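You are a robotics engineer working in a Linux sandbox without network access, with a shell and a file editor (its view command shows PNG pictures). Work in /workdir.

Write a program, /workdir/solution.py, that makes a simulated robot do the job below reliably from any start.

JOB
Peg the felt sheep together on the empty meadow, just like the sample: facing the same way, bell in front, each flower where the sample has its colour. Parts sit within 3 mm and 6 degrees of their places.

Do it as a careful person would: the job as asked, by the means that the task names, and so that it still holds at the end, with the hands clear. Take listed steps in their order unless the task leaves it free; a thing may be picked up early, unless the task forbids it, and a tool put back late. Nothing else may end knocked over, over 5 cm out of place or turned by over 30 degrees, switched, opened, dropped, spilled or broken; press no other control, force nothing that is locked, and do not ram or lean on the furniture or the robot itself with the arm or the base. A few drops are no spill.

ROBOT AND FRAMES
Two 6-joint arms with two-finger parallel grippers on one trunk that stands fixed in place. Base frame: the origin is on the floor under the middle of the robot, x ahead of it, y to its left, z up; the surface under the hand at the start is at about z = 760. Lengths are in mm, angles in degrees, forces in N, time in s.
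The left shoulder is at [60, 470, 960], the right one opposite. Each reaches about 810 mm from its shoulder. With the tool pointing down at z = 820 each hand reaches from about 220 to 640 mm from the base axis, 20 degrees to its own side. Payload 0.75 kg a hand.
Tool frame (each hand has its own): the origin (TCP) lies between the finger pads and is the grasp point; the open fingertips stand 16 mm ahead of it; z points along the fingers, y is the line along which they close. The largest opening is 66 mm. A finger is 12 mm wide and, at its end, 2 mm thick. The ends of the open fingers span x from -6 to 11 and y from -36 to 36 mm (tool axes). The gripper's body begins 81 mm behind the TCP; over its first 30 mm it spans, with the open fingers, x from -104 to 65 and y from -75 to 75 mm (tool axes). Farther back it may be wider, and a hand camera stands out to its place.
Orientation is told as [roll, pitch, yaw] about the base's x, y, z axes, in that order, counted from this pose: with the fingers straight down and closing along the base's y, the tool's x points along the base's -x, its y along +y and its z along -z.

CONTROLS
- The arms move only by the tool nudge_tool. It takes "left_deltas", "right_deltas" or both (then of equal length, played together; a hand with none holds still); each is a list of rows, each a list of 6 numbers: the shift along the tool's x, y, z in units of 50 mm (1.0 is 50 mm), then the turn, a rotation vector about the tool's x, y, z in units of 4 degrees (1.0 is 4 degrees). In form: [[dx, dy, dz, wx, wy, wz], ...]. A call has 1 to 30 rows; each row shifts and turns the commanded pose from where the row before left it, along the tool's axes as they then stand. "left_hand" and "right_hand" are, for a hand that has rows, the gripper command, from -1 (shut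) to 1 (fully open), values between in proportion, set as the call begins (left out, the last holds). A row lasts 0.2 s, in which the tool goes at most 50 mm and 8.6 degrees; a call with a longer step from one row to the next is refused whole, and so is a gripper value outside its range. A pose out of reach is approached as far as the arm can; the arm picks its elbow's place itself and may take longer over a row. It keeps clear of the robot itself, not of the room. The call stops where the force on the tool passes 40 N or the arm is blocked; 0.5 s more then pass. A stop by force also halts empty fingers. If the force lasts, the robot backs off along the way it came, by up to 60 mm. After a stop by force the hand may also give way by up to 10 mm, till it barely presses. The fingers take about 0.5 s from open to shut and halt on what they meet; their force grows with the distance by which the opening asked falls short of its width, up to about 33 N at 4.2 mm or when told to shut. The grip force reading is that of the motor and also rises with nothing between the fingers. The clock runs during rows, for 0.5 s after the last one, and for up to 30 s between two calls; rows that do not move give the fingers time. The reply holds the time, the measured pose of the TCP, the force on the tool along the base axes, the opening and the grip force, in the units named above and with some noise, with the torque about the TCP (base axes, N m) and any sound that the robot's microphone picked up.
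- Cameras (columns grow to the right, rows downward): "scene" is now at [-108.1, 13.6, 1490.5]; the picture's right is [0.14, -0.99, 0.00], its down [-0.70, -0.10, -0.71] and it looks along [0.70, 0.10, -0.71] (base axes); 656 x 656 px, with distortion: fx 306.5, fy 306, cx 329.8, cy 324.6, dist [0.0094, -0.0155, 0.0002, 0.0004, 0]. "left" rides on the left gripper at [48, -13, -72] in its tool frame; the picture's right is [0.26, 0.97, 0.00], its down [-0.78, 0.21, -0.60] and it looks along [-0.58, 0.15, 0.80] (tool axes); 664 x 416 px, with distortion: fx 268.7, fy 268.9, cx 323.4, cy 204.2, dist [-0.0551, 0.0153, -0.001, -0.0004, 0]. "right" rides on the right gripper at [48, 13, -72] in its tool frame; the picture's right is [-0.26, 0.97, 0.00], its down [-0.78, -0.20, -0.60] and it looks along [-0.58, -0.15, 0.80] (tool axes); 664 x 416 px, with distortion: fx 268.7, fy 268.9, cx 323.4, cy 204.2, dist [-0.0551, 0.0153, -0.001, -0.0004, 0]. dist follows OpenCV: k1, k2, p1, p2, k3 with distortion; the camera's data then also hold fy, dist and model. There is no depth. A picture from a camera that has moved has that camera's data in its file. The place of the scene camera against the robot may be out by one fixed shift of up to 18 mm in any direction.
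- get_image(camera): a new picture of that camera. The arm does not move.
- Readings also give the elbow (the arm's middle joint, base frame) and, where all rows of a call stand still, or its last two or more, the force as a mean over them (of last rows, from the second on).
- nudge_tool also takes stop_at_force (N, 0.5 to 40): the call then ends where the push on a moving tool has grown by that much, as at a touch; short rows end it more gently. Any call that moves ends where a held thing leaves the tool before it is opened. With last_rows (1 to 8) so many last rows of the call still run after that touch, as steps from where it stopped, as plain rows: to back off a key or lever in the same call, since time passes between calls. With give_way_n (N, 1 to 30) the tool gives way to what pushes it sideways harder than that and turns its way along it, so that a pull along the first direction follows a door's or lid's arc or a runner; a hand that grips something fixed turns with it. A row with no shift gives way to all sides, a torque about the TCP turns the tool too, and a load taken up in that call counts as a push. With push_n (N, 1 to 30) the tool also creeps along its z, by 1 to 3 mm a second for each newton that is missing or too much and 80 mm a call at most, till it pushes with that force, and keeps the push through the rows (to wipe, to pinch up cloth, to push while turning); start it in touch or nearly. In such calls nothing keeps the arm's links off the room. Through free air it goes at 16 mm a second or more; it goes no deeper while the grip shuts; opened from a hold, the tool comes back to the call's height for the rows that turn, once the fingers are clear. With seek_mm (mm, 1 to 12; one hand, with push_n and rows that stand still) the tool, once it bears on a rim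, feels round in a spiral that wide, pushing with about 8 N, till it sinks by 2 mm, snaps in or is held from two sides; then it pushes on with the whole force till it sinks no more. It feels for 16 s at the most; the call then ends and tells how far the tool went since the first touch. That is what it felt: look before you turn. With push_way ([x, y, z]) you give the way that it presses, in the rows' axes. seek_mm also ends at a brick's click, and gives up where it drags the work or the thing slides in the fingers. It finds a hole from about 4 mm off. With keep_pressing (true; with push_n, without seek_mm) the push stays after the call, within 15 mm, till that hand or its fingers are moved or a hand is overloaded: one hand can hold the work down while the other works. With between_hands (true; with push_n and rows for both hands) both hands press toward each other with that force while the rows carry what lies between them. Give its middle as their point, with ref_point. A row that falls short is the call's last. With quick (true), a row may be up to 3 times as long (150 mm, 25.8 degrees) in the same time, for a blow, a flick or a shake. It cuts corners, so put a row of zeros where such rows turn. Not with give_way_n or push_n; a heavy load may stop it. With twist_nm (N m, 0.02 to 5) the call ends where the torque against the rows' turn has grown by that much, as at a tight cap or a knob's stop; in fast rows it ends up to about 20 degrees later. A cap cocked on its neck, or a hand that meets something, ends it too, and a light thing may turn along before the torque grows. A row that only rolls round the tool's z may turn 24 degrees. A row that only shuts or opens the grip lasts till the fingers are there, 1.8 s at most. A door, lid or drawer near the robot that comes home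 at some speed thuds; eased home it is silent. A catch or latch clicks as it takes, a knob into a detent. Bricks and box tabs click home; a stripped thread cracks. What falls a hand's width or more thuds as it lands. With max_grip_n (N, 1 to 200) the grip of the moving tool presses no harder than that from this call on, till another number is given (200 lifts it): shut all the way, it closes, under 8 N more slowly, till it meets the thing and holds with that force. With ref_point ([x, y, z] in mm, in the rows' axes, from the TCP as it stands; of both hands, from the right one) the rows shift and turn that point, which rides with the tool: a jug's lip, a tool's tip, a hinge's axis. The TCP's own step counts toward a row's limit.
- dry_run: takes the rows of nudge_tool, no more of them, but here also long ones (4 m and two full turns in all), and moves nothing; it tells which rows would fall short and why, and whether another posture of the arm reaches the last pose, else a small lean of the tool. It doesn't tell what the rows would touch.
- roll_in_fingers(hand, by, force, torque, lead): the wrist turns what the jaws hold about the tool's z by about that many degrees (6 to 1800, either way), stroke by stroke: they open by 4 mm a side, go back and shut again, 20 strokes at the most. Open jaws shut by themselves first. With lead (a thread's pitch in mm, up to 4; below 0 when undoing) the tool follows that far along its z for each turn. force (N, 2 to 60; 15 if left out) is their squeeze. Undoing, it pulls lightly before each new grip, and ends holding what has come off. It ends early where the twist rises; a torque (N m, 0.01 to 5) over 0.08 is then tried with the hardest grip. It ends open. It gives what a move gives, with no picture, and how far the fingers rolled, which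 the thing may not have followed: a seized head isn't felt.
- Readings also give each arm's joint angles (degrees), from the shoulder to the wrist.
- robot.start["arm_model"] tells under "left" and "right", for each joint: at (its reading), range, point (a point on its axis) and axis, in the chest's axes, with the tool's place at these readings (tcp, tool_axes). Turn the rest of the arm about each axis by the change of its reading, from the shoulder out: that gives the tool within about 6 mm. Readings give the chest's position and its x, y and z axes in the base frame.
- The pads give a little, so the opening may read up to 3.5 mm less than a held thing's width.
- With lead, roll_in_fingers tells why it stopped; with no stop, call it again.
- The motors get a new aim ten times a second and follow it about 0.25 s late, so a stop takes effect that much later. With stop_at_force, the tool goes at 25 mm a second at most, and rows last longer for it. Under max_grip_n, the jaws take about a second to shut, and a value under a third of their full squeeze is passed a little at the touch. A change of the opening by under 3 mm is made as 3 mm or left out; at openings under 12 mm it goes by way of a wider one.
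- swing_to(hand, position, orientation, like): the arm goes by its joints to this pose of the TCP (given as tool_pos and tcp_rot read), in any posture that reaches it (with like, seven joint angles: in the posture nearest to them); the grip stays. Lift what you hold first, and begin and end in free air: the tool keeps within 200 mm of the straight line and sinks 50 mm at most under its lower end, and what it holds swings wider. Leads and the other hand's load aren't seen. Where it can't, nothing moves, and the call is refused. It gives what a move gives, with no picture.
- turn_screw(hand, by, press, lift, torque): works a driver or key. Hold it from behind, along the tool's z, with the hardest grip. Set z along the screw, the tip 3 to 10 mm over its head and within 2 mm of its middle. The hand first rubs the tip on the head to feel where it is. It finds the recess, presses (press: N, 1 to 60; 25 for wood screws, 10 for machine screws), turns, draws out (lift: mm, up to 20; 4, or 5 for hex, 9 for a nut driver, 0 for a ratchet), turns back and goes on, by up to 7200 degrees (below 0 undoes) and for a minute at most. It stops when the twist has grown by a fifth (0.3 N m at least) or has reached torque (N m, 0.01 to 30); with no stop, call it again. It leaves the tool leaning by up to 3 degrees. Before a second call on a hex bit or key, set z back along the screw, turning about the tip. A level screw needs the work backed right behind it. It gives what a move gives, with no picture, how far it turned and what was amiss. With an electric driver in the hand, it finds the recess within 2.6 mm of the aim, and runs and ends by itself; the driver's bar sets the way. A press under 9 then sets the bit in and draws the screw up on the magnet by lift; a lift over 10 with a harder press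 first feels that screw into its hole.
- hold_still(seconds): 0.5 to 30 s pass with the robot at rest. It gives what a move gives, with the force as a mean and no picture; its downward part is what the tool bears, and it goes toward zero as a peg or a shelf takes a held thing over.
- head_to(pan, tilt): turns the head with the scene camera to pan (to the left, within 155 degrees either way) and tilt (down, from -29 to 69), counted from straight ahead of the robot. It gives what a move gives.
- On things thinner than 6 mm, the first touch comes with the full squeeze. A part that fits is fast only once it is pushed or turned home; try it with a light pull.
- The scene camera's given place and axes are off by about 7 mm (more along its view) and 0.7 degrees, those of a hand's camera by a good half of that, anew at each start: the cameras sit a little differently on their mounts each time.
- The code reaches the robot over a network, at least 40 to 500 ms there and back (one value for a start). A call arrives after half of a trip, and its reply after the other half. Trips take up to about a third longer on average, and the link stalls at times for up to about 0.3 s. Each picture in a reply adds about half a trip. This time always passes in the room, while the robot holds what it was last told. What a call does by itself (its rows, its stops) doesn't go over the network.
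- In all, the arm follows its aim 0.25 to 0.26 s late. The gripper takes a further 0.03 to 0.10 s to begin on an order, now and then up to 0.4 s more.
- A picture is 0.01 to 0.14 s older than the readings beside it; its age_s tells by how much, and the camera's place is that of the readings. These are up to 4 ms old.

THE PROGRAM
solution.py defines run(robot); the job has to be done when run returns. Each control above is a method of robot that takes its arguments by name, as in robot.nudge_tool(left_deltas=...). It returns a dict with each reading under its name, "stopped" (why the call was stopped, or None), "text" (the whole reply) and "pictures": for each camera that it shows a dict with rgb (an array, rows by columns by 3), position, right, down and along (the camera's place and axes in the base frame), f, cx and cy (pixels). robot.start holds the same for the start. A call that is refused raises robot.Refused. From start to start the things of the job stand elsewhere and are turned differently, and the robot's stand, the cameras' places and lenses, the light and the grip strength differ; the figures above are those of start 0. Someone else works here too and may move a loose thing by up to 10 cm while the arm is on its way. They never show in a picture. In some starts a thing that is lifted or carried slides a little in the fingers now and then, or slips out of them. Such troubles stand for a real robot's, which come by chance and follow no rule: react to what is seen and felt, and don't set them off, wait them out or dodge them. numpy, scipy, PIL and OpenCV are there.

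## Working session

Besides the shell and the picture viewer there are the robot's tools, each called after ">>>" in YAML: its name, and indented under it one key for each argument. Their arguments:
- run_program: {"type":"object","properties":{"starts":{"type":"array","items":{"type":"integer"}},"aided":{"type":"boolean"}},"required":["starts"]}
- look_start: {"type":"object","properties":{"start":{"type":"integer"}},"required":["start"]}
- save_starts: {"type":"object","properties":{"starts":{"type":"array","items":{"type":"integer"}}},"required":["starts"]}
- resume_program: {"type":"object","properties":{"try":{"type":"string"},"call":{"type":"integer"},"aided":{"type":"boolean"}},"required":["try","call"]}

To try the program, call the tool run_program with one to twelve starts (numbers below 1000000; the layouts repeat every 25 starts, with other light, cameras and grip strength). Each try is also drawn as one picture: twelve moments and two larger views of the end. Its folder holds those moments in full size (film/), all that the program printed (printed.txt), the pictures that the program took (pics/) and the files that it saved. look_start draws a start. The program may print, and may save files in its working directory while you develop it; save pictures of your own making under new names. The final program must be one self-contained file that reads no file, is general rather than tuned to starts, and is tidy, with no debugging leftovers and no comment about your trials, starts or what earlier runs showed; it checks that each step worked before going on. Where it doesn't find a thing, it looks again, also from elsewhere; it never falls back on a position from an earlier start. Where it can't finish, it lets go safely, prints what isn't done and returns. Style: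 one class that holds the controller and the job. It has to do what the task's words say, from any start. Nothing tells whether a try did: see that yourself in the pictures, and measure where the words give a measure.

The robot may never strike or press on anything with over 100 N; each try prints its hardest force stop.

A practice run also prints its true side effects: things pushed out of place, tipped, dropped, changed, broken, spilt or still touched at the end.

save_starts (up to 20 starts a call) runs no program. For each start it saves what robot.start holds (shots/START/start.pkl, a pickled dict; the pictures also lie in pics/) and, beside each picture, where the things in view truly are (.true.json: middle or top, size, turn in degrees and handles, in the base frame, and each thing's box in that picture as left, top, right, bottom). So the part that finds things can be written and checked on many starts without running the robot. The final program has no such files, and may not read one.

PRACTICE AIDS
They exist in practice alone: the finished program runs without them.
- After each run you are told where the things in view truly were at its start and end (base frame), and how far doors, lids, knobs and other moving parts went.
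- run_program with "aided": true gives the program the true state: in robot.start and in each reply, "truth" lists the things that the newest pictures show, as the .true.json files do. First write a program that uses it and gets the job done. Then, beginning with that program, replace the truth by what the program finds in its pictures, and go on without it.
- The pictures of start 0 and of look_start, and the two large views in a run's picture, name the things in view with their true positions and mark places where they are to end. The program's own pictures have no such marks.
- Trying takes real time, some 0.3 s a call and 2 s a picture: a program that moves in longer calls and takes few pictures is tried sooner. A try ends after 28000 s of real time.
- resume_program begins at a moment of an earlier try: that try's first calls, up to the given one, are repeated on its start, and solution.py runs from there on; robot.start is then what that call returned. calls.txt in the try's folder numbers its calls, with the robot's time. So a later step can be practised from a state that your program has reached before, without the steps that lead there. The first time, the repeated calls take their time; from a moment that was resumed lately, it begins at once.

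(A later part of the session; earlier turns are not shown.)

>>> run_program:
  starts: [125,126,127,128,129,130,131,132,133,134,140,144]
  aided: true

```text
start 125: the program ran to its end; ended at 3786 s after 1395 calls; force stops 0; side effects: none; picture: runs/034_start125/film.png
truly, at the start (base frame, mm): green meadow base middle [534.0, -56.0, 770.0], turned 136.0 degrees; black sheep leg middle [460.0, 104.0, 792.0], turned -135.0 degrees; black sheep leg middle [489.0, 76.0, 792.0], turned -135.0 degrees; black sheep leg middle [433.0, 77.0, 792.0], turned -135.0 degrees; black sheep leg middle [462.0, 49.0, 792.0], turned -135.0 degrees; yellow felt flower middle [347.0, -9.0, 785.0], turned -135.0 degrees; pink felt flower middle [377.0, 21.0, 785.0], turned -135.0 degrees; blue felt flower middle [375.0, -37.0, 785.0], turned -135.0 degrees; orange felt flower middle [405.0, -8.0, 785.0], turned -135.0 degrees; woolly sheep body middle [606.0, 47.0, 796.0], turned 158.0 degrees; red bell collar middle [313.0, -58.0, 764.0], turned 144.0 degrees; black sheep head middle [416.0, -115.0, 777.0], turned 145.0 degrees; black sheep ear middle [525.0, 167.0, 764.0], turned -151.0 degrees; black sheep ear middle [590.0, 193.0, 764.0], turned -115.0 degrees; cream wool tuft middle [563.0, 128.0, 774.0], turned 61.0 degrees; cream wool tuft middle [498.0, -168.0, 774.0], turned -28.0 degrees
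truly, at the end (base frame, mm): green meadow base middle [533.0, -48.0, 770.0], turned 139.0 degrees; black sheep leg middle [511.0, -33.0, 794.0], turned -176.0 degrees; black sheep leg middle [539.0, -58.0, 794.0], turned -160.0 degrees; yellow felt flower middle [581.0, -75.0, 787.0], turned -96.0 degrees; pink felt flower middle [574.0, -38.0, 787.0], turned -159.0 degrees; blue felt flower middle [547.0, -11.0, 787.0], turned 140.0 degrees; orange felt flower middle [513.0, 2.0, 787.0], turned -104.0 degrees; woolly sheep body middle [519.0, -54.0, 846.0], turned 139.0 degrees; red bell collar middle [542.0, -75.0, 861.0], turned 140.0 degrees; black sheep head middle [547.0, -80.0, 883.0], turned 138.0 degrees; black sheep ear middle [523.0, -87.0, 895.0], turned 138.0 degrees; black sheep ear middle [553.0, -54.0, 895.0], turned -43.0 degrees; cream wool tuft middle [549.0, -81.0, 901.0], turned 96.0 degrees; cream wool tuft middle [494.0, -32.0, 856.0], turned 4.0 degrees; walnut peg block middle [433.0, 42.0, 767.0], turned -135.0 degrees; finished sample sheep middle [674.0, -261.0, 837.0], turned -125.0 degrees

start 126: the program ran to its end; ended at 3603 s after 1398 calls; force stops 0; side effects: none; picture: runs/034_start126/film.png
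truly, at the start (base frame, mm): green meadow base middle [581.0, -22.0, 770.0], turned -126.0 degrees; black sheep leg middle [464.0, 97.0, 792.0], turned -139.0 degrees; black sheep leg middle [490.0, 66.0, 792.0], turned -139.0 degrees; black sheep leg middle [435.0, 72.0, 792.0], turned -139.0 degrees; black sheep leg middle [461.0, 42.0, 792.0], turned -139.0 degrees; yellow felt flower middle [343.0, -8.0, 785.0], turned -139.0 degrees; pink felt flower middle [374.0, 20.0, 785.0], turned -139.0 degrees; blue felt flower middle [369.0, -38.0, 785.0], turned -139.0 degrees; orange felt flower middle [401.0, -11.0, 785.0], turned -139.0 degrees; woolly sheep body middle [487.0, -194.0, 796.0], turned -141.0 degrees; red bell collar middle [456.0, -79.0, 764.0], turned -167.0 degrees; black sheep head middle [294.0, -46.0, 777.0], turned -55.0 degrees; black sheep ear middle [576.0, 210.0, 764.0], turned -28.0 degrees; black sheep ear middle [587.0, -173.0, 764.0], turned -53.0 degrees; cream wool tuft middle [636.0, 176.0, 774.0], turned -77.0 degrees; cream wool tuft middle [422.0, -119.0, 774.0], turned 74.0 degrees
truly, at the end (base frame, mm): green meadow base middle [577.0, -22.0, 770.0], turned -128.0 degrees; black sheep leg middle [563.0, -46.0, 794.0], turned -173.0 degrees; black sheep leg middle [603.0, -29.0, 794.0], turned -131.0 degrees; black sheep leg middle [586.0, -16.0, 794.0], turned -135.0 degrees; yellow felt flower middle [400.0, 55.0, 785.0], turned -64.0 degrees; pink felt flower middle [564.0, 18.0, 787.0], turned 174.0 degrees; blue felt flower middle [538.0, -10.0, 787.0], turned -64.0 degrees; orange felt flower middle [528.0, -45.0, 787.0], turned 177.0 degrees; woolly sheep body middle [583.0, -37.0, 846.0], turned -130.0 degrees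; red bell collar middle [603.0, -12.0, 861.0], turned -129.0 degrees; black sheep head middle [607.0, -7.0, 883.0], turned -127.0 degrees; black sheep ear middle [617.0, -30.0, 895.0], turned -125.0 degrees; black sheep ear middle [581.0, -4.0, 895.0], turned 52.0 degrees; cream wool tuft middle [608.0, -5.0, 901.0], turned -57.0 degrees; cream wool tuft middle [562.0, -62.0, 856.0], turned -25.0 degrees; walnut peg block middle [424.0, 47.0, 767.0], turned -139.0 degrees

start 127: the program ran to its end; ended at 3316 s after 1100 calls; force stops 0; side effects: none; picture: runs/034_start127/film.png
truly, at the start (base frame, mm): green meadow base middle [577.0, -51.0, 770.0], turned -140.0 degrees; black sheep leg middle [460.0, 104.0, 792.0], turned -135.0 degrees; black sheep leg middle [489.0, 76.0, 792.0], turned -135.0 degrees; black sheep leg middle [433.0, 77.0, 792.0], turned -135.0 degrees; black sheep leg middle [462.0, 49.0, 792.0], turned -135.0 degrees; yellow felt flower middle [347.0, -9.0, 785.0], turned -135.0 degrees; pink felt flower middle [377.0, 21.0, 785.0], turned -135.0 degrees; blue felt flower middle [375.0, -37.0, 785.0], turned -135.0 degrees; orange felt flower middle [405.0, -8.0, 785.0], turned -135.0 degrees; woolly sheep body middle [542.0, -238.0, 796.0], turned -6.0 degrees; red bell collar middle [468.0, -143.0, 764.0], turned -104.0 degrees; black sheep head middle [416.0, -102.0, 777.0], turned -131.0 degrees; black sheep ear middle [355.0, -94.0, 764.0], turned 136.0 degrees; black sheep ear middle [298.0, -39.0, 764.0], turned 4.0 degrees; cream wool tuft middle [402.0, 112.0, 774.0], turned -159.0 degrees; cream wool tuft middle [557.0, 69.0, 774.0], turned 34.0 degrees
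truly, at the end (base frame, mm): green meadow base middle [580.0, -42.0, 770.0], turned -141.0 degrees; black sheep leg middle [561.0, -61.0, 794.0], turned 172.0 degrees; black sheep leg middle [590.0, -37.0, 794.0], turned 150.0 degrees; black sheep leg middle [604.0, -54.0, 794.0], turned -157.0 degrees; yellow felt flower middle [614.0, 2.0, 787.0], turned -75.0 degrees; pink felt flower middle [576.0, 1.0, 787.0], turned 162.0 degrees; blue felt flower middle [545.0, -21.0, 787.0], turned 162.0 degrees; orange felt flower middle [527.0, -53.0, 787.0], turned 163.0 degrees; woolly sheep body middle [582.0, -57.0, 846.0], turned -140.0 degrees; red bell collar middle [606.0, -37.0, 861.0], turned -142.0 degrees; black sheep head middle [611.0, -33.0, 883.0], turned -141.0 degrees; black sheep ear middle [615.0, -58.0, 895.0], turned -140.0 degrees; black sheep ear middle [627.0, -98.0, 767.0], turned -11.0 degrees; cream wool tuft middle [557.0, -78.0, 856.0], turned 163.0 degrees; cream wool tuft middle [612.0, -32.0, 901.0], turned 46.0 degrees; walnut peg block middle [432.0, 47.0, 767.0], turned -135.0 degrees

start 128: the program ran to its end; ended at 1946 s after 794 calls; force stops 0; side effects: none; picture: runs/034_start128/film.png
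truly, at the start (base frame, mm): green meadow base middle [575.0, -43.0, 770.0], turned -147.0 degrees; black sheep leg middle [482.0, 142.0, 792.0], turned -132.0 degrees; black sheep leg middle [511.0, 115.0, 792.0], turned -132.0 degrees; black sheep leg middle [456.0, 114.0, 792.0], turned -132.0 degrees; black sheep leg middle [486.0, 87.0, 792.0], turned -132.0 degrees; yellow felt flower middle [375.0, 23.0, 785.0], turned -132.0 degrees; pink felt flower middle [403.0, 54.0, 785.0], turned -132.0 degrees; blue felt flower middle [405.0, -4.0, 785.0], turned -132.0 degrees; orange felt flower middle [433.0, 27.0, 785.0], turned -132.0 degrees; woolly sheep body middle [484.0, -189.0, 796.0], turned -136.0 degrees; red bell collar middle [368.0, -56.0, 764.0], turned -47.0 degrees; black sheep head middle [412.0, -123.0, 777.0], turned 72.0 degrees; black sheep ear middle [470.0, -94.0, 764.0], turned -139.0 degrees; black sheep ear middle [488.0, 22.0, 764.0], turned 123.0 degrees; cream wool tuft middle [665.0, 36.0, 774.0], turned 173.0 degrees; cream wool tuft middle [547.0, -233.0, 774.0], turned 92.0 degrees
truly, at the end (base frame, mm): green meadow base middle [568.0, -42.0, 770.0], turned -147.0 degrees; black sheep leg middle [559.0, -77.0, 794.0], turned -163.0 degrees; black sheep leg middle [547.0, -59.0, 794.0], turned -78.0 degrees; black sheep leg middle [591.0, -57.0, 794.0], turned -109.0 degrees; black sheep leg middle [579.0, -38.0, 794.0], turned -151.0 degrees; yellow felt flower middle [607.0, -2.0, 787.0], turned -77.0 degrees; pink felt flower middle [569.0, 1.0, 787.0], turned -147.0 degrees; blue felt flower middle [535.0, -17.0, 787.0], turned 154.0 degrees; orange felt flower middle [514.0, -47.0, 787.0], turned -145.0 degrees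; woolly sheep body middle [569.0, -58.0, 846.0], turned -147.0 degrees; red bell collar middle [595.0, -40.0, 861.0], turned -146.0 degrees; black sheep head middle [601.0, -36.0, 883.0], turned -147.0 degrees; black sheep ear middle [603.0, -62.0, 895.0], turned -145.0 degrees; black sheep ear middle [578.0, -25.0, 895.0], turned 32.0 degrees; cream wool tuft middle [603.0, -36.0, 901.0], turned 163.0 degrees; cream wool tuft middle [542.0, -76.0, 856.0], turned 94.0 degrees

start 129: the program ran to its end; ended at 1834 s after 739 calls; force stops 0; side effects: none; picture: runs/034_start129/film.png
truly, at the start (base frame, mm): green meadow base middle [553.0, -30.0, 770.0], turned -131.0 degrees; black sheep leg middle [460.0, 104.0, 792.0], turned -135.0 degrees; black sheep leg middle [489.0, 76.0, 792.0], turned -135.0 degrees; black sheep leg middle [433.0, 77.0, 792.0], turned -135.0 degrees; black sheep leg middle [462.0, 49.0, 792.0], turned -135.0 degrees; yellow felt flower middle [347.0, -9.0, 785.0], turned -135.0 degrees; pink felt flower middle [377.0, 21.0, 785.0], turned -135.0 degrees; blue felt flower middle [375.0, -37.0, 785.0], turned -135.0 degrees; orange felt flower middle [405.0, -8.0, 785.0], turned -135.0 degrees; woolly sheep body middle [516.0, -191.0, 796.0], turned -137.0 degrees; red bell collar middle [444.0, -137.0, 764.0], turned 119.0 degrees; black sheep head middle [355.0, -109.0, 777.0], turned -159.0 degrees; black sheep ear middle [519.0, 190.0, 764.0], turned -86.0 degrees; black sheep ear middle [601.0, 86.0, 764.0], turned 17.0 degrees; cream wool tuft middle [530.0, 82.0, 774.0], turned -80.0 degrees; cream wool tuft middle [593.0, 178.0, 774.0], turned 88.0 degrees
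truly, at the end (base frame, mm): green meadow base middle [546.0, -30.0, 770.0], turned -132.0 degrees; black sheep leg middle [556.0, -23.0, 794.0], turned -96.0 degrees; black sheep leg middle [530.0, -52.0, 794.0], turned -83.0 degrees; black sheep leg middle [572.0, -38.0, 794.0], turned -142.0 degrees; yellow felt flower middle [573.0, 19.0, 787.0], turned -136.0 degrees; pink felt flower middle [536.0, 12.0, 787.0], turned 172.0 degrees; blue felt flower middle [508.0, -15.0, 787.0], turned 170.0 degrees; orange felt flower middle [495.0, -49.0, 787.0], turned -130.0 degrees; woolly sheep body middle [552.0, -45.0, 846.0], turned -130.0 degrees; red bell collar middle [572.0, -21.0, 861.0], turned -129.0 degrees; black sheep head middle [576.0, -15.0, 883.0], turned -127.0 degrees; black sheep ear middle [586.0, -39.0, 895.0], turned -126.0 degrees; black sheep ear middle [550.0, -12.0, 895.0], turned 52.0 degrees; cream wool tuft middle [577.0, -14.0, 901.0], turned -46.0 degrees; cream wool tuft middle [531.0, -70.0, 856.0], turned 5.0 degrees; walnut peg block middle [432.0, 46.0, 767.0], turned -135.0 degrees

start 130: the program ran to its end; ended at 2968 s after 1049 calls; force stops 0; side effects: none; picture: runs/034_start130/film.png
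truly, at the start (base frame, mm): green meadow base middle [412.0, -42.0, 770.0], turned -92.0 degrees; black sheep leg middle [267.0, 3.0, 792.0], turned -92.0 degrees; black sheep leg middle [307.0, 2.0, 792.0], turned -92.0 degrees; black sheep leg middle [266.0, -35.0, 792.0], turned -92.0 degrees; black sheep leg middle [305.0, -36.0, 792.0], turned -92.0 degrees; yellow felt flower middle [262.0, -157.0, 785.0], turned -92.0 degrees; pink felt flower middle [263.0, -115.0, 785.0], turned -92.0 degrees; blue felt flower middle [302.0, -158.0, 785.0], turned -92.0 degrees; orange felt flower middle [303.0, -116.0, 785.0], turned -92.0 degrees; woolly sheep body middle [494.0, -195.0, 796.0], turned -86.0 degrees; red bell collar middle [387.0, -197.0, 764.0], turned 32.0 degrees; black sheep head middle [284.0, -226.0, 777.0], turned 142.0 degrees; black sheep ear middle [444.0, 101.0, 764.0], turned -64.0 degrees; black sheep ear middle [322.0, 159.0, 764.0], turned 24.0 degrees; cream wool tuft middle [410.0, 144.0, 774.0], turned 94.0 degrees; cream wool tuft middle [287.0, 89.0, 774.0], turned -75.0 degrees
truly, at the end (base frame, mm): green meadow base middle [417.0, -41.0, 770.0], turned -91.0 degrees; black sheep leg middle [420.0, -68.0, 794.0], turned -76.0 degrees; black sheep leg middle [420.0, -30.0, 794.0], turned -47.0 degrees; black sheep leg middle [442.0, -30.0, 794.0], turned -52.0 degrees; yellow felt flower middle [406.0, 13.0, 788.0], turned -20.0 degrees; pink felt flower middle [382.0, -16.0, 787.0], turned -33.0 degrees; blue felt flower middle [379.0, -54.0, 787.0], turned -148.0 degrees; orange felt flower middle [391.0, -88.0, 787.0], turned 149.0 degrees; woolly sheep body middle [431.0, -48.0, 846.0], turned -91.0 degrees; red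 bell collar middle [432.0, -16.0, 861.0], turned -92.0 degrees; black sheep head middle [432.0, -10.0, 883.0], turned -90.0 degrees; black sheep ear middle [454.0, -23.0, 895.0], turned -88.0 degrees; black sheep ear middle [410.0, -23.0, 895.0], turned 90.0 degrees; cream wool tuft middle [432.0, -8.0, 901.0], turned -76.0 degrees; cream wool tuft middle [430.0, -82.0, 856.0], turned -62.0 degrees; punch cap middle [539.0, 373.0, 775.0], turned -85.0 degrees

start 131: the program ran to its end; ended at 2244 s after 914 calls; force stops 0; side effects: none; picture: runs/034_start131/film.png
truly, at the start (base frame, mm): green meadow base middle [586.0, -19.0, 770.0], turned -142.0 degrees; black sheep leg middle [460.0, 104.0, 792.0], turned -135.0 degrees; black sheep leg middle [489.0, 76.0, 792.0], turned -135.0 degrees; black sheep leg middle [433.0, 77.0, 792.0], turned -135.0 degrees; black sheep leg middle [462.0, 49.0, 792.0], turned -135.0 degrees; yellow felt flower middle [347.0, -9.0, 785.0], turned -135.0 degrees; pink felt flower middle [377.0, 21.0, 785.0], turned -135.0 degrees; blue felt flower middle [375.0, -37.0, 785.0], turned -135.0 degrees; orange felt flower middle [405.0, -8.0, 785.0], turned -135.0 degrees; woolly sheep body middle [529.0, -202.0, 796.0], turned -144.0 degrees; red bell collar middle [500.0, -106.0, 764.0], turned 19.0 degrees; black sheep head middle [359.0, -112.0, 777.0], turned -81.0 degrees; black sheep ear middle [429.0, 138.0, 764.0], turned -77.0 degrees; black sheep ear middle [631.0, 117.0, 764.0], turned -127.0 degrees; cream wool tuft middle [666.0, 56.0, 774.0], turned -171.0 degrees; cream wool tuft middle [632.0, 184.0, 774.0], turned 158.0 degrees
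truly, at the end (base frame, mm): green meadow base middle [585.0, -13.0, 770.0], turned -140.0 degrees; black sheep leg middle [595.0, -8.0, 794.0], turned -76.0 degrees; black sheep leg middle [566.0, -33.0, 794.0], turned 175.0 degrees; black sheep leg middle [610.0, -25.0, 794.0], turned -125.0 degrees; yellow felt flower middle [619.0, 31.0, 787.0], turned -144.0 degrees; pink felt flower middle [581.0, 29.0, 787.0], turned -140.0 degrees; blue felt flower middle [549.0, 7.0, 787.0], turned 162.0 degrees; orange felt flower middle [531.0, -25.0, 787.0], turned 162.0 degrees; woolly sheep body middle [587.0, -29.0, 846.0], turned -141.0 degrees; red bell collar middle [611.0, -9.0, 861.0], turned -141.0 degrees; black sheep head middle [616.0, -5.0, 883.0], turned -141.0 degrees; black sheep ear middle [620.0, -30.0, 895.0], turned -139.0 degrees; black sheep ear middle [592.0, 4.0, 895.0], turned 38.0 degrees; cream wool tuft middle [617.0, -4.0, 901.0], turned 148.0 degrees; cream wool tuft middle [561.0, -50.0, 856.0], turned 148.0 degrees; walnut peg block middle [431.0, 51.0, 767.0], turned -134.0 degrees

start 132: the program ran to its end; ended at 2129 s after 845 calls; force stops 0; side effects: none; picture: runs/034_start132/film.png
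truly, at the start (base frame, mm): green meadow base middle [430.0, -23.0, 770.0], turned -107.0 degrees; black sheep leg middle [252.0, -1.0, 792.0], turned -90.0 degrees; black sheep leg middle [292.0, -1.0, 792.0], turned -90.0 degrees; black sheep leg middle [252.0, -39.0, 792.0], turned -90.0 degrees; black sheep leg middle [292.0, -39.0, 792.0], turned -90.0 degrees; yellow felt flower middle [252.0, -161.0, 785.0], turned -90.0 degrees; pink felt flower middle [252.0, -119.0, 785.0], turned -90.0 degrees; blue felt flower middle [292.0, -161.0, 785.0], turned -90.0 degrees; orange felt flower middle [292.0, -119.0, 785.0], turned -90.0 degrees; woolly sheep body middle [539.0, -224.0, 796.0], turned -36.0 degrees; red bell collar middle [219.0, -241.0, 764.0], turned -162.0 degrees; black sheep head middle [361.0, -189.0, 777.0], turned -81.0 degrees; black sheep ear middle [391.0, 173.0, 764.0], turned 6.0 degrees; black sheep ear middle [277.0, -220.0, 764.0], turned -121.0 degrees; cream wool tuft middle [254.0, 153.0, 774.0], turned 124.0 degrees; cream wool tuft middle [334.0, 102.0, 774.0], turned -21.0 degrees
truly, at the end (base frame, mm): green meadow base middle [436.0, -19.0, 770.0], turned -108.0 degrees; black sheep leg middle [442.0, -10.0, 794.0], turned -141.0 degrees; black sheep leg middle [463.0, -17.0, 794.0], turned -5.0 degrees; black sheep leg middle [452.0, -53.0, 794.0], turned -33.0 degrees; black sheep leg middle [431.0, -46.0, 794.0], turned -109.0 degrees; yellow felt flower middle [441.0, 36.0, 787.0], turned -166.0 degrees; pink felt flower middle [410.0, 14.0, 787.0], turned -47.0 degrees; blue felt flower middle [395.0, -21.0, 787.0], turned -107.0 degrees; orange felt flower middle [397.0, -57.0, 787.0], turned 134.0 degrees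; woolly sheep body middle [447.0, -32.0, 846.0], turned -109.0 degrees; red bell collar middle [457.0, -1.0, 861.0], turned -108.0 degrees; black sheep head middle [458.0, 5.0, 883.0], turned -105.0 degrees; black sheep ear middle [476.0, -14.0, 895.0], turned -103.0 degrees; black sheep ear middle [433.0, -2.0, 895.0], turned 74.0 degrees; cream wool tuft middle [458.0, 6.0, 901.0], turned -148.0 degrees; cream wool tuft middle [436.0, -63.0, 856.0], turned -11.0 degrees

start 133: the program ran to its end; ended at 1884 s after 741 calls; force stops 0; side effects: none; picture: runs/034_start133/film.png
truly, at the start (base frame, mm): green meadow base middle [570.0, -52.0, 770.0], turned -132.0 degrees; black sheep leg middle [460.0, 104.0, 792.0], turned -135.0 degrees; black sheep leg middle [489.0, 76.0, 792.0], turned -135.0 degrees; black sheep leg middle [433.0, 77.0, 792.0], turned -135.0 degrees; black sheep leg middle [462.0, 49.0, 792.0], turned -135.0 degrees; yellow felt flower middle [347.0, -9.0, 785.0], turned -135.0 degrees; pink felt flower middle [377.0, 21.0, 785.0], turned -135.0 degrees; blue felt flower middle [375.0, -37.0, 785.0], turned -135.0 degrees; orange felt flower middle [405.0, -8.0, 785.0], turned -135.0 degrees; woolly sheep body middle [493.0, -208.0, 796.0], turned 134.0 degrees; red bell collar middle [671.0, 92.0, 764.0], turned -79.0 degrees; black sheep head middle [408.0, -160.0, 777.0], turned 132.0 degrees; black sheep ear middle [549.0, 206.0, 764.0], turned 160.0 degrees; black sheep ear middle [602.0, 87.0, 764.0], turned 36.0 degrees; cream wool tuft middle [415.0, -83.0, 774.0], turned -72.0 degrees; cream wool tuft middle [519.0, 33.0, 774.0], turned -15.0 degrees
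truly, at the end (base frame, mm): green meadow base middle [568.0, -51.0, 770.0], turned -132.0 degrees; black sheep leg middle [552.0, -73.0, 794.0], turned 173.0 degrees; black sheep leg middle [577.0, -45.0, 794.0], turned -159.0 degrees; black sheep leg middle [594.0, -60.0, 794.0], turned -146.0 degrees; yellow felt flower middle [594.0, -3.0, 787.0], turned -72.0 degrees; pink felt flower middle [558.0, -10.0, 787.0], turned 173.0 degrees; blue felt flower middle [530.0, -36.0, 787.0], turned -68.0 degrees; orange felt flower middle [518.0, -70.0, 788.0], turned -132.0 degrees; woolly sheep body middle [572.0, -67.0, 846.0], turned -133.0 degrees; red bell collar middle [595.0, -43.0, 861.0], turned -133.0 degrees; black sheep head middle [599.0, -39.0, 883.0], turned -133.0 degrees; black sheep ear middle [607.0, -64.0, 895.0], turned -131.0 degrees; black sheep ear middle [574.0, -33.0, 895.0], turned 46.0 degrees; cream wool tuft middle [549.0, -91.0, 856.0], turned -133.0 degrees; cream wool tuft middle [601.0, -37.0, 901.0], turned -4.0 degrees; walnut peg block middle [431.0, 42.0, 767.0], turned -135.0 degrees

start 134: the program ran to its end; ended at 2252 s after 907 calls; force stops 0; side effects: none; picture: runs/034_start134/film.png
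truly, at the start (base frame, mm): green meadow base middle [588.0, -15.0, 770.0], turned -140.0 degrees; black sheep leg middle [496.0, 139.0, 792.0], turned -135.0 degrees; black sheep leg middle [524.0, 111.0, 792.0], turned -135.0 degrees; black sheep leg middle [469.0, 113.0, 792.0], turned -135.0 degrees; black sheep leg middle [497.0, 84.0, 792.0], turned -135.0 degrees; yellow felt flower middle [383.0, 26.0, 785.0], turned -135.0 degrees; pink felt flower middle [412.0, 56.0, 785.0], turned -135.0 degrees; blue felt flower middle [411.0, -2.0, 785.0], turned -135.0 degrees; orange felt flower middle [441.0, 28.0, 785.0], turned -135.0 degrees; woolly sheep body middle [529.0, -169.0, 796.0], turned -134.0 degrees; red bell collar middle [428.0, -134.0, 764.0], turned -135.0 degrees; black sheep head middle [345.0, -30.0, 777.0], turned 32.0 degrees; black sheep ear middle [657.0, 247.0, 764.0], turned -95.0 degrees; black sheep ear middle [743.0, 193.0, 764.0], turned -12.0 degrees; cream wool tuft middle [686.0, 134.0, 774.0], turned -22.0 degrees; cream wool tuft middle [388.0, -61.0, 774.0], turned -147.0 degrees
truly, at the end (base frame, mm): green meadow base middle [587.0, -16.0, 770.0], turned -136.0 degrees; black sheep leg middle [597.0, -11.0, 794.0], turned -91.0 degrees; black sheep leg middle [570.0, -37.0, 794.0], turned -118.0 degrees; black sheep leg middle [612.0, -27.0, 794.0], turned -154.0 degrees; yellow felt flower middle [618.0, 29.0, 787.0], turned -137.0 degrees; pink felt flower middle [580.0, 24.0, 788.0], turned -138.0 degrees; blue felt flower middle [550.0, 2.0, 787.0], turned 163.0 degrees; orange felt flower middle [535.0, -31.0, 787.0], turned -135.0 degrees; woolly sheep body middle [590.0, -32.0, 846.0], turned -136.0 degrees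; red bell collar middle [613.0, -10.0, 861.0], turned -139.0 degrees; black sheep head middle [618.0, -5.0, 883.0], turned -133.0 degrees; black sheep ear middle [625.0, -30.0, 895.0], turned -131.0 degrees; black sheep ear middle [592.0, 0.0, 895.0], turned 46.0 degrees; cream wool tuft middle [619.0, -5.0, 901.0], turned 22.0 degrees; cream wool tuft middle [566.0, -55.0, 856.0], turned -106.0 degrees; walnut peg block middle [466.0, 81.0, 767.0], turned -135.0 degrees

start 140: the program ran to its end; ended at 2142 s after 846 calls; force stops 0; side effects: none; picture: runs/034_start140/film.png
truly, at the start (base frame, mm): green meadow base middle [521.0, -157.0, 770.0], turned -131.0 degrees; black sheep leg middle [496.0, 58.0, 792.0], turned -130.0 degrees; black sheep leg middle [527.0, 32.0, 792.0], turned -130.0 degrees; black sheep leg middle [471.0, 29.0, 792.0], turned -130.0 degrees; black sheep leg middle [502.0, 3.0, 792.0], turned -130.0 degrees; yellow felt flower middle [392.0, -64.0, 785.0], turned -130.0 degrees; pink felt flower middle [420.0, -32.0, 785.0], turned -130.0 degrees; blue felt flower middle [423.0, -90.0, 785.0], turned -130.0 degrees; orange felt flower middle [450.0, -58.0, 785.0], turned -130.0 degrees; woolly sheep body middle [484.0, -321.0, 796.0], turned 169.0 degrees; red bell collar middle [355.0, -260.0, 764.0], turned -57.0 degrees; black sheep head middle [400.0, -228.0, 777.0], turned -50.0 degrees; black sheep ear middle [336.0, -82.0, 764.0], turned -36.0 degrees; black sheep ear middle [593.0, -9.0, 764.0], turned 6.0 degrees; cream wool tuft middle [354.0, -167.0, 774.0], turned 174.0 degrees; cream wool tuft middle [458.0, 92.0, 774.0], turned -120.0 degrees
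truly, at the end (base frame, mm): green meadow base middle [527.0, -150.0, 770.0], turned -132.0 degrees; black sheep leg middle [528.0, -187.0, 794.0], turned -117.0 degrees; black sheep leg middle [511.0, -172.0, 794.0], turned 148.0 degrees; black sheep leg middle [553.0, -158.0, 794.0], turned 154.0 degrees; black sheep leg middle [536.0, -144.0, 794.0], turned 156.0 degrees; yellow felt flower middle [554.0, -101.0, 787.0], turned 170.0 degrees; pink felt flower middle [517.0, -109.0, 787.0], turned -130.0 degrees; blue felt flower middle [489.0, -135.0, 787.0], turned -132.0 degrees; orange felt flower middle [476.0, -169.0, 787.0], turned 109.0 degrees; woolly sheep body middle [532.0, -166.0, 846.0], turned -133.0 degrees; red bell collar middle [553.0, -142.0, 861.0], turned -132.0 degrees; black sheep head middle [558.0, -137.0, 883.0], turned -132.0 degrees; black sheep ear middle [532.0, -132.0, 895.0], turned 47.0 degrees; black sheep ear middle [566.0, -162.0, 895.0], turned -130.0 degrees; cream wool tuft middle [509.0, -190.0, 856.0], turned 138.0 degrees; cream wool tuft middle [559.0, -136.0, 901.0], turned -117.0 degrees

start 144: the program ran to its end; ended at 2285 s after 935 calls; force stops 0; side effects: none; picture: runs/034_start144/film.png
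truly, at the start (base frame, mm): green meadow base middle [537.0, -31.0, 770.0], turned -139.0 degrees; black sheep leg middle [463.0, 95.0, 792.0], turned -136.0 degrees; black sheep leg middle [491.0, 67.0, 792.0], turned -136.0 degrees; black sheep leg middle [436.0, 69.0, 792.0], turned -136.0 degrees; black sheep leg middle [464.0, 40.0, 792.0], turned -136.0 degrees; yellow felt flower middle [349.0, -17.0, 785.0], turned -136.0 degrees; pink felt flower middle [379.0, 13.0, 785.0], turned -136.0 degrees; blue felt flower middle [377.0, -45.0, 785.0], turned -136.0 degrees; orange felt flower middle [407.0, -16.0, 785.0], turned -136.0 degrees; woolly sheep body middle [591.0, -306.0, 796.0], turned 40.0 degrees; red bell collar middle [428.0, -118.0, 764.0], turned -129.0 degrees; black sheep head middle [518.0, -217.0, 777.0], turned -178.0 degrees; black sheep ear middle [558.0, 176.0, 764.0], turned 56.0 degrees; black sheep ear middle [611.0, 201.0, 764.0], turned 153.0 degrees; cream wool tuft middle [590.0, 78.0, 774.0], turned -13.0 degrees; cream wool tuft middle [367.0, 71.0, 774.0], turned 61.0 degrees
truly, at the end (base frame, mm): green meadow base middle [528.0, -31.0, 770.0], turned -141.0 degrees; black sheep leg middle [538.0, -26.0, 794.0], turned -101.0 degrees; black sheep leg middle [509.0, -51.0, 794.0], turned -98.0 degrees; black sheep leg middle [552.0, -44.0, 794.0], turned -152.0 degrees; yellow felt flower middle [561.0, 12.0, 787.0], turned -74.0 degrees; pink felt flower middle [524.0, 11.0, 787.0], turned -141.0 degrees; blue felt flower middle [493.0, -11.0, 787.0], turned 162.0 degrees; orange felt flower middle [475.0, -42.0, 787.0], turned 160.0 degrees; woolly sheep body middle [530.0, -47.0, 846.0], turned -140.0 degrees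; red bell collar middle [554.0, -27.0, 861.0], turned -139.0 degrees; black sheep head middle [559.0, -22.0, 883.0], turned -137.0 degrees; black sheep ear middle [534.0, -15.0, 895.0], turned 43.0 degrees; black sheep ear middle [565.0, -47.0, 895.0], turned -136.0 degrees; cream wool tuft middle [560.0, -21.0, 901.0], turned 4.0 degrees; cream wool tuft middle [504.0, -69.0, 856.0], turned 31.0 degrees; walnut peg block middle [431.0, 35.0, 767.0], turned -136.0 degrees
```

```bash
cd /workdir; python3 dev/fin.py 034; for d in runs/034_*; do echo "== $d: $(tail -1 $d/printed.txt) $(tail -1 $d/notes.txt)"; grep -h "TROUBLE\|Error\|QUIT\|the sheep is\|not done" $d/notes.txt | sed 's/_run_module_as_main//;s/_run_code//;s/<module>//' | cut -c1-120; done
```

```text
034 125 e(-18,36,95|-1,8) e(-19,-9,95|-2,8) h(-32,15,83|-1,0) t(-34,14,1|0) t(40,14,56|0) c(-25,14,61|1,0) b(7,14,46|0,0) legs 0000 fl 0000
034 126 e(-18,36,95|3,8) e(-17,-8,95|0,8) h(-30,14,83|1,0) t(-32,14,1|0) t(41,13,56|0) c(-24,14,61|-1,0) b(8,14,46|-2,0) legs 1100 fl 9000
034 127 e(-17,34,95|1,8) h(-30,13,83|0,0) t(41,14,56|0) t(-31,12,1|0) c(-23,12,61|-1,0) b(8,13,46|1,0) legs 1000 fl 0000
034 128 e(-18,36,95|2,8) e(-18,-9,95|-1,8) h(-31,13,83|0,0) t(-33,14,1|0) t(40,14,56|0) c(-24,13,61|1,0) b(8,14,46|0,0) legs 0000 fl 0000
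034 129 e(-20,36,95|6,9) e(-16,-9,95|4,8) h(-31,12,83|5,0) t(-33,12,1|0) t(40,16,56|0) c(-24,13,61|3,0) b(7,14,46|2,0) legs 0121 fl 0000
034 130 e(-19,37,95|3,8) e(-18,-7,95|1,8) h(-31,14,83|1,0) t(-33,14,1|0) t(41,14,56|0) c(-25,15,61|-1,0) b(7,14,46|0,0) legs 1000 fl 4000
034 131 e(-16,36,95|1,8) e(-16,-9,95|-2,8) h(-29,14,83|-1,0) t(-30,14,1|0) t(42,13,56|0) c(-22,14,61|-1,0) b(9,14,46|-1,0) legs 0001 fl 0000
034 132 e(-17,36,95|5,8) e(-15,-8,95|2,8) h(-30,14,83|3,0) t(-31,13,1|0) t(42,14,56|0) c(-24,14,61|0,0) b(9,14,46|-1,0) legs 0000 fl 0000
034 133 e(-16,38,95|1,8) e(-17,-8,95|-2,9) h(-30,15,83|-1,0) t(42,13,56|0) t(-32,15,1|0) c(-24,15,61|-1,0) b(9,14,46|-1,0) legs 0100 fl 0500
034 134 e(-18,36,95|5,8) e(-15,-8,95|2,8) h(-30,14,83|3,0) t(-31,14,1|0) t(42,13,56|0) c(-23,14,61|-3,0) b(9,14,46|0,0) legs 1000 fl 0050
034 140 e(-17,-8,95|-1,8) e(-17,37,95|2,8) h(-30,14,83|0,0) t(42,13,56|0) t(-32,14,1|0) c(-23,14,61|0,0) b(9,14,46|-1,0) legs 0001 fl 0000
034 144 e(-15,-9,95|4,8) e(-19,36,95|5,8) h(-30,13,83|4,0) t(-31,12,1|0) t(43,14,56|0) c(-23,13,61|2,0) b(9,14,46|1,0) legs 0001 fl 0000
== runs/034_start125:  END 3786.1 5621.395348787308
TROUBLE the tuft part does not sit well @  advance put_down insert confirm
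TROUBLE the tuft part does not go in @   advance put_down insert
TROUBLE the tuft part sits badly in the fingers @ advance put_down insert tool seating
TROUBLE the ear part slipped out of the fingers @ advance put_down insert travel follow drive
TROUBLE the ear part is not where it should be @ review take_stock inspect find_again
TROUBLE no ear part is in reach @    advance
TROUBLE the left arm was stopped: out of reach @   review overview travel follow drive
TROUBLE the ear part is not where it should be @  advance pick find_again
the sheep is finished
== runs/034_start126:  END 3603.0 5615.481648206711
TROUBLE the fingers missed the ear part @   advance pick take
not done: yellow
== runs/034_start127:  END 3316.3 4570.1650376319885
TROUBLE the ear part is not seen where it should be @ advance put_down insert confirm measure
TROUBLE the ear part is not seen where it should be @ advance put_down insert confirm measure
TROUBLE the ear part is not seen where it should be @ advance put_down insert confirm measure
TROUBLE the ear part does not sit well @  advance put_down insert confirm
TROUBLE no ear part is in reach @    advance
TROUBLE no ear part is in reach @    advance
TROUBLE no ear part is in reach @    advance
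TROUBLE no ear part is in reach @    advance
not done: ear
== runs/034_start128:  END 1945.9 2972.5537321567535
the sheep is finished
== runs/034_start129:  END 1833.7 2690.7847912311554
the sheep is finished
== runs/034_start130:  END 2967.9 4483.287020921707
TROUBLE the body part is not where it should be @    take_stock inspect find_again
TROUBLE no body part is in reach @    advance
TROUBLE the ear part sits badly in the fingers @ advance put_down insert tool seating
TROUBLE the ear part slipped out of the fingers @ review let_go put_away put_down lay travel follow drive
TROUBLE the fingers missed the ear part @   advance pick take
the sheep is finished
== runs/034_start131:  END 2244.4 3285.1749305725098
TROUBLE the tuft part is not where it should be @  advance pick find_again
the sheep is finished
== runs/034_start132:  END 2129.0 3217.8266224861145
TROUBLE the ear part is not seen where it should be @ advance put_down insert measure
TROUBLE the right arm was stopped: out of reach @ review let_go put_away put_down lay travel follow drive
TROUBLE the right arm cannot reach @  review let_go put_away lay travel
the sheep is finished
== runs/034_start133:  END 1883.8 2790.5038599967957
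TROUBLE the left arm was stopped: out of reach @   review overview park follow drive
the sheep is finished
== runs/034_start134:  END 2252.3 3419.9809725284576
TROUBLE the left arm cannot reach @  advance pick close_in straight
TROUBLE the fingers missed the ear part @   advance pick take
TROUBLE the tuft part is not seen where it should be @ advance put_down insert sink measure
the sheep is finished
== runs/034_start140:  END 2141.6 3267.2169077396393
TROUBLE the ear part sits badly in the fingers @ advance put_down insert tool seating
the sheep is finished
== runs/034_start144:  END 2285.4 3410.7892231941223
TROUBLE the fingers missed the ear part @   advance pick take
TROUBLE the fingers missed the ear part @   advance pick take
the sheep is finished
```

```bash
cd /workdir; grep -v "edge\|LETGO\|spot\|PRESS\|meas\|grip\|hold" runs/034_start126/notes.txt | grep -n -A5 "SEAT yellow" | cut -c1-170 | head -60; grep -m3 STOCK runs/034_start126/notes.txt
```

```text
6:[t170 c43] SEAT yellow 0 try 1
7-[t170 c43]  pick yellow left lean 10/10 w 22.0 cost 1.4  [342.  -8. 763.]
8-  detours 72 best 4.9 in 3s
9-  onward 5.0 (array([405.,  47., 764.,   0.,   0.,  -4.]), True)
10-   SINK [ 1.  5. 10.] [ 3.4 -1.6  1.1] False
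11-   SINK [ 2.2  5.  10. ] [-1.2  1.  -9.2] True
--
13:[t291 c93] SEAT yellow 0 try 2
14-[t291 c93]  pick yellow left lean 10/11 w 22.0 cost 1.4  [406.  46. 765.]
15-  detours 72 best 4.9 in 6s
16-  onward 5.0 (array([ 406.,   47.,  764.,    0.,    0., -109.]), True)
17-   SINK [ 1.  5. 10.] [-1.7 -0.6 -7.7] True
18-  DONE yellow [0.8 0.5] m 0.96
19:[t386 c129] SEAT yellow 0 try 3
20-[t386 c129]  pick yellow left lean 10/10 w 22.0 cost 1.4  [405.  45. 764.]
21-  detours 72 best 5.9 in 3s
22-  onward 6.0 (array([ 406.,   45.,  764.,    0.,   -0., -109.]), True)
23-   SINK [ 1.  5. 10.] [ 0.4 -1.1 -9.5] True
24-  DONE yellow [0.7 1.9] m 0.97
25:[t480 c168] SEAT yellow 0 try 4
26-[t480 c168]  pick yellow left lean 10/10 w 22.0 cost 1.4  [406.  44. 765.]
27-  detours 72 best 6.9 in 6s
28-  onward 7.0 (array([405.,  45., 764.,   0.,  -0., 176.]), True)
29-   SINK [ 1.  5. 10.] [ 1.   0.8 -7.8] True
30-  DONE yellow [1.2 2.8] m 0.96
31:[t566 c202] SEAT yellow 0 try 5
32-[t566 c202]  pick yellow left lean 10/9 w 22.0 cost 1.4  [405.  45. 765.]
33-  detours 72 best 7.9 in 4s
34-  onward 8.0 (array([ 405.,   45.,  764.,   -0.,   -0., -124.]), True)
35-   SINK [ 1.  5. 10.] [ 3.9  0.9 -8.5] True
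36-  DONE yellow [2.1 3.4] m 0.94
37:[t656 c237] SEAT yellow 0 try 6
38-[t656 c237]  pick yellow left lean 10/9 w 22.0 cost 1.4  [405.  45. 766.]
39-  detours 72 best 8.9 in 3s
40-  onward 9.0 (array([ 405.,   45.,  764.,   -0.,   -0., -124.]), True)
41-   SINK [ 1.  5. 10.] [ 3.2  0.  -9.6] True
42-  DONE yellow [1.9 2.1] m 0.93
43:[t744 c273] SEAT yellow 0 try 7
44-[t744 c273]  pick yellow left lean 10/9 w 22.0 cost 1.4  [405.  45. 766.]
45-  detours 72 best 9.9 in 3s
46-  onward 10.0 (array([ 405.,   45.,  764.,    0.,    0., -124.]), True)
47-   SINK [ 1.  5. 10.] [  2.7   1.5 -10. ] True
48-  DONE yellow [1.4 2.4] m 0.95
49:[t838 c309] SEAT yellow 0 try 8
50-[t838 c309]  pick yellow left lean 10/9 w 22.0 cost 1.4  [403.  44. 765.]
51-  detours 72 best 10.9 in 5s
52-  onward 11.0 (array([ 403.,   45.,  764.,    0.,   -0., -124.]), True)
53-   SINK [ 1.  5. 10.] [ 1.4  0.1 -9.9] True
54-  DONE yellow [1.4 2.2] m 0.94
55:[t930 c346] SEAT yellow 0 try 9
56-[t930 c346]  pick yellow left lean 10/9 w 22.0 cost 1.4  [400.  44. 765.]
57-  detours 72 best 11.9 in 3s
58-  onward 12.0 (array([ 401.,   45.,  764.,    0.,   -0., -124.]), True)
59-   SINK [ 1.  5. 10.] [ 2.1  0.1 -9.9] True
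60-  DONE yellow [1.2 2.3] m 0.96
61:[t1024 c382] SEAT yellow 0 try 10
62-[t1024 c382]  pick yellow left lean 10/9 w 22.0 cost 1.4  [400.  43. 765.]
63-  detours 72 best 12.9 in 3s
64-  onward 12.9 (array([ 399.,   43.,  764.,   -0.,   -0., -123.]), True)
65-   SINK [ 1.  5. 10.] [ 1.   0.6 -8.2] True
[t170 c43] STOCK ............... [('leg', np.float64(0.47)), ('leg', np.float64(0.48)), ('leg', np.float64(0.42)), ('leg', np.float64(0.42))] missing []
[t3038 c1202] STOCK .############.. [('ear', np.float64(0.43))] missing []
[t3581 c1396] STOCK .############## [] missing []
```

```bash
cd /workdir; awk '/SEAT ear 13 try 1/{f=1} f' runs/034_start127/notes.txt | grep -v "edge\|LETGO\|spot\|grip\|detours\|sway\|looking again" | cut -c1-185 | head -100
```

```text
[t2073 c807] SEAT ear 13 try 1
TROUBLE no ear part is in reach @ _run_module_as_main _run_code <module> advance
[t2228 c847]  INSPECT ear 0.33 True [805.  80. 780.]
  again ear r 0.37 upset True tilt 177 [ 12.4  16.4   0.1  -8.9   4.8 -89.9] true [([615.0, -58.0, 895.0], -140.0, 8), ([627.0, -98.0, 767.0], -11.0, 81)]
[t2272 c852] STOCK #############.. [('ear', np.float64(0.37))] missing []
[t2272 c852] SEAT ear 13 try 5
TROUBLE no ear part is in reach @ _run_module_as_main _run_code <module> advance
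[t2416 c890]  INSPECT ear 0.32 True [805.  81. 780.]
  again ear r 0.36 upset True tilt 82 [  6.5  24.7   4.4 -83.7  56.9  59.5] true [([615.0, -58.0, 895.0], -140.0, 8), ([627.0, -98.0, 767.0], -11.0, 81)]
[t2459 c895] STOCK #############.. [('tuft', np.float64(0.47)), ('ear', np.float64(0.36))] missing []
[t2459 c895] SEAT ear 13 try 9
TROUBLE no ear part is in reach @ _run_module_as_main _run_code <module> advance
[t2611 c934]  INSPECT ear 0.33 True [ 855. -142.  778.]
  again ear r 0.32 upset True tilt 79 [-12.5 -20.4   5.4 112.3 -39.1 -46.8] true [([615.0, -58.0, 895.0], -140.0, 8), ([627.0, -98.0, 767.0], -11.0, 81)]
[t2646 c936] STOCK #############.. [('tuft', np.float64(0.5)), ('ear', np.float64(0.32))] missing []
[t2646 c936] SEAT ear 13 try 13
TROUBLE no ear part is in reach @ _run_module_as_main _run_code <module> advance
[t2963 c1012]  INSPECT ear 0.36 True [802.  84. 780.]
  again ear r 0.35 upset True tilt 82 [  9.9  20.9   4.5 -78.2  62.7  36.2] true [([615.0, -58.0, 895.0], -140.0, 8), ([627.0, -98.0, 767.0], -11.0, 81)]
[t3014 c1017] STOCK #############.. [('ear', np.float64(0.35))] missing []
[t3014 c1017] SEAT tuft 14 try 1
[t3014 c1017]  pick tuft right lean 45/45 w 19.4 cost 5.1  [556.  66. 760.]
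  again tuft r 0.52 upset False tilt 2 [ 0.2  0.   0.  -0.2 -1.2  2.6] true [([557.0, -78.0, 856.0], 164.0, 0), ([557.0, 69.0, 774.0], 34.0, 0)]
  hold [ 0.1 -0.1  0.   0.9 -1.4 -1.1] 18.6
  onward 2.8 False
[t3069 c1035]   meas w 0.81 m 0.91 n 116 seat [-0.6  1.3  0.2  0.4  0.1 -0.8] hand [ 0.2  0.1 -2.1 -0.8  4.9  1.2] rel [  1.6   1.6  15.2  -7.1  -1.5 165. ]
[t3084 c1041]   meas w 0.80 m 0.81 n 132 seat [ 0.6  1.  -1.  -0.3  0.1 -0.1] hand [ 0.7  0.2  0.1  1.  -5.  -0.5] rel [ -0.5   1.6   5.2   7.2   1.6 164.1] apart 65
   PRESS tuft [1. 5.] [-0.1 -1.3 -8.9] F [-1.9, -1.0, -0.8] sag [-0.4 -2.   1.4  0.4 -1.6 -0.3]
[t3099 c1049]   meas w 0.77 m 0.75 n 62 seat [ 0.3 -0.5  0.3  0.8 -0.7  0.1] hand [ 0.2 -0.  -0.1  0.1 -0.1 -0.1] rel [  0.9   0.6  -9.3  -3.1  -1.3 164.6]
   SINK [ 1.   5.  11.8] [-0.3 -0.8 -9.4] True
[t3109 c1055]   meas w 0.79 m 0.93 n 63 seat [-0.8 -0.3 -0.  -0.8  0.7  0.4] rel [  0.9   0.2   0.1  -0.4   0.7 165.1]
  DONE tuft [0.5 0.6] m 0.93
[t3260 c1093]  INSPECT ear 0.33 True [804.  81. 779.]
  again ear r 0.35 upset True tilt 83 [  7.5  23.5   5.1 -76.1  73.7  69.3] true [([615.0, -58.0, 895.0], -140.0, 8), ([627.0, -98.0, 767.0], -11.0, 81)]
[t3305 c1098] STOCK #############.# [('ear', np.float64(0.35))] missing []
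not done: ear
END 3316.3 4570.1650376319885
```

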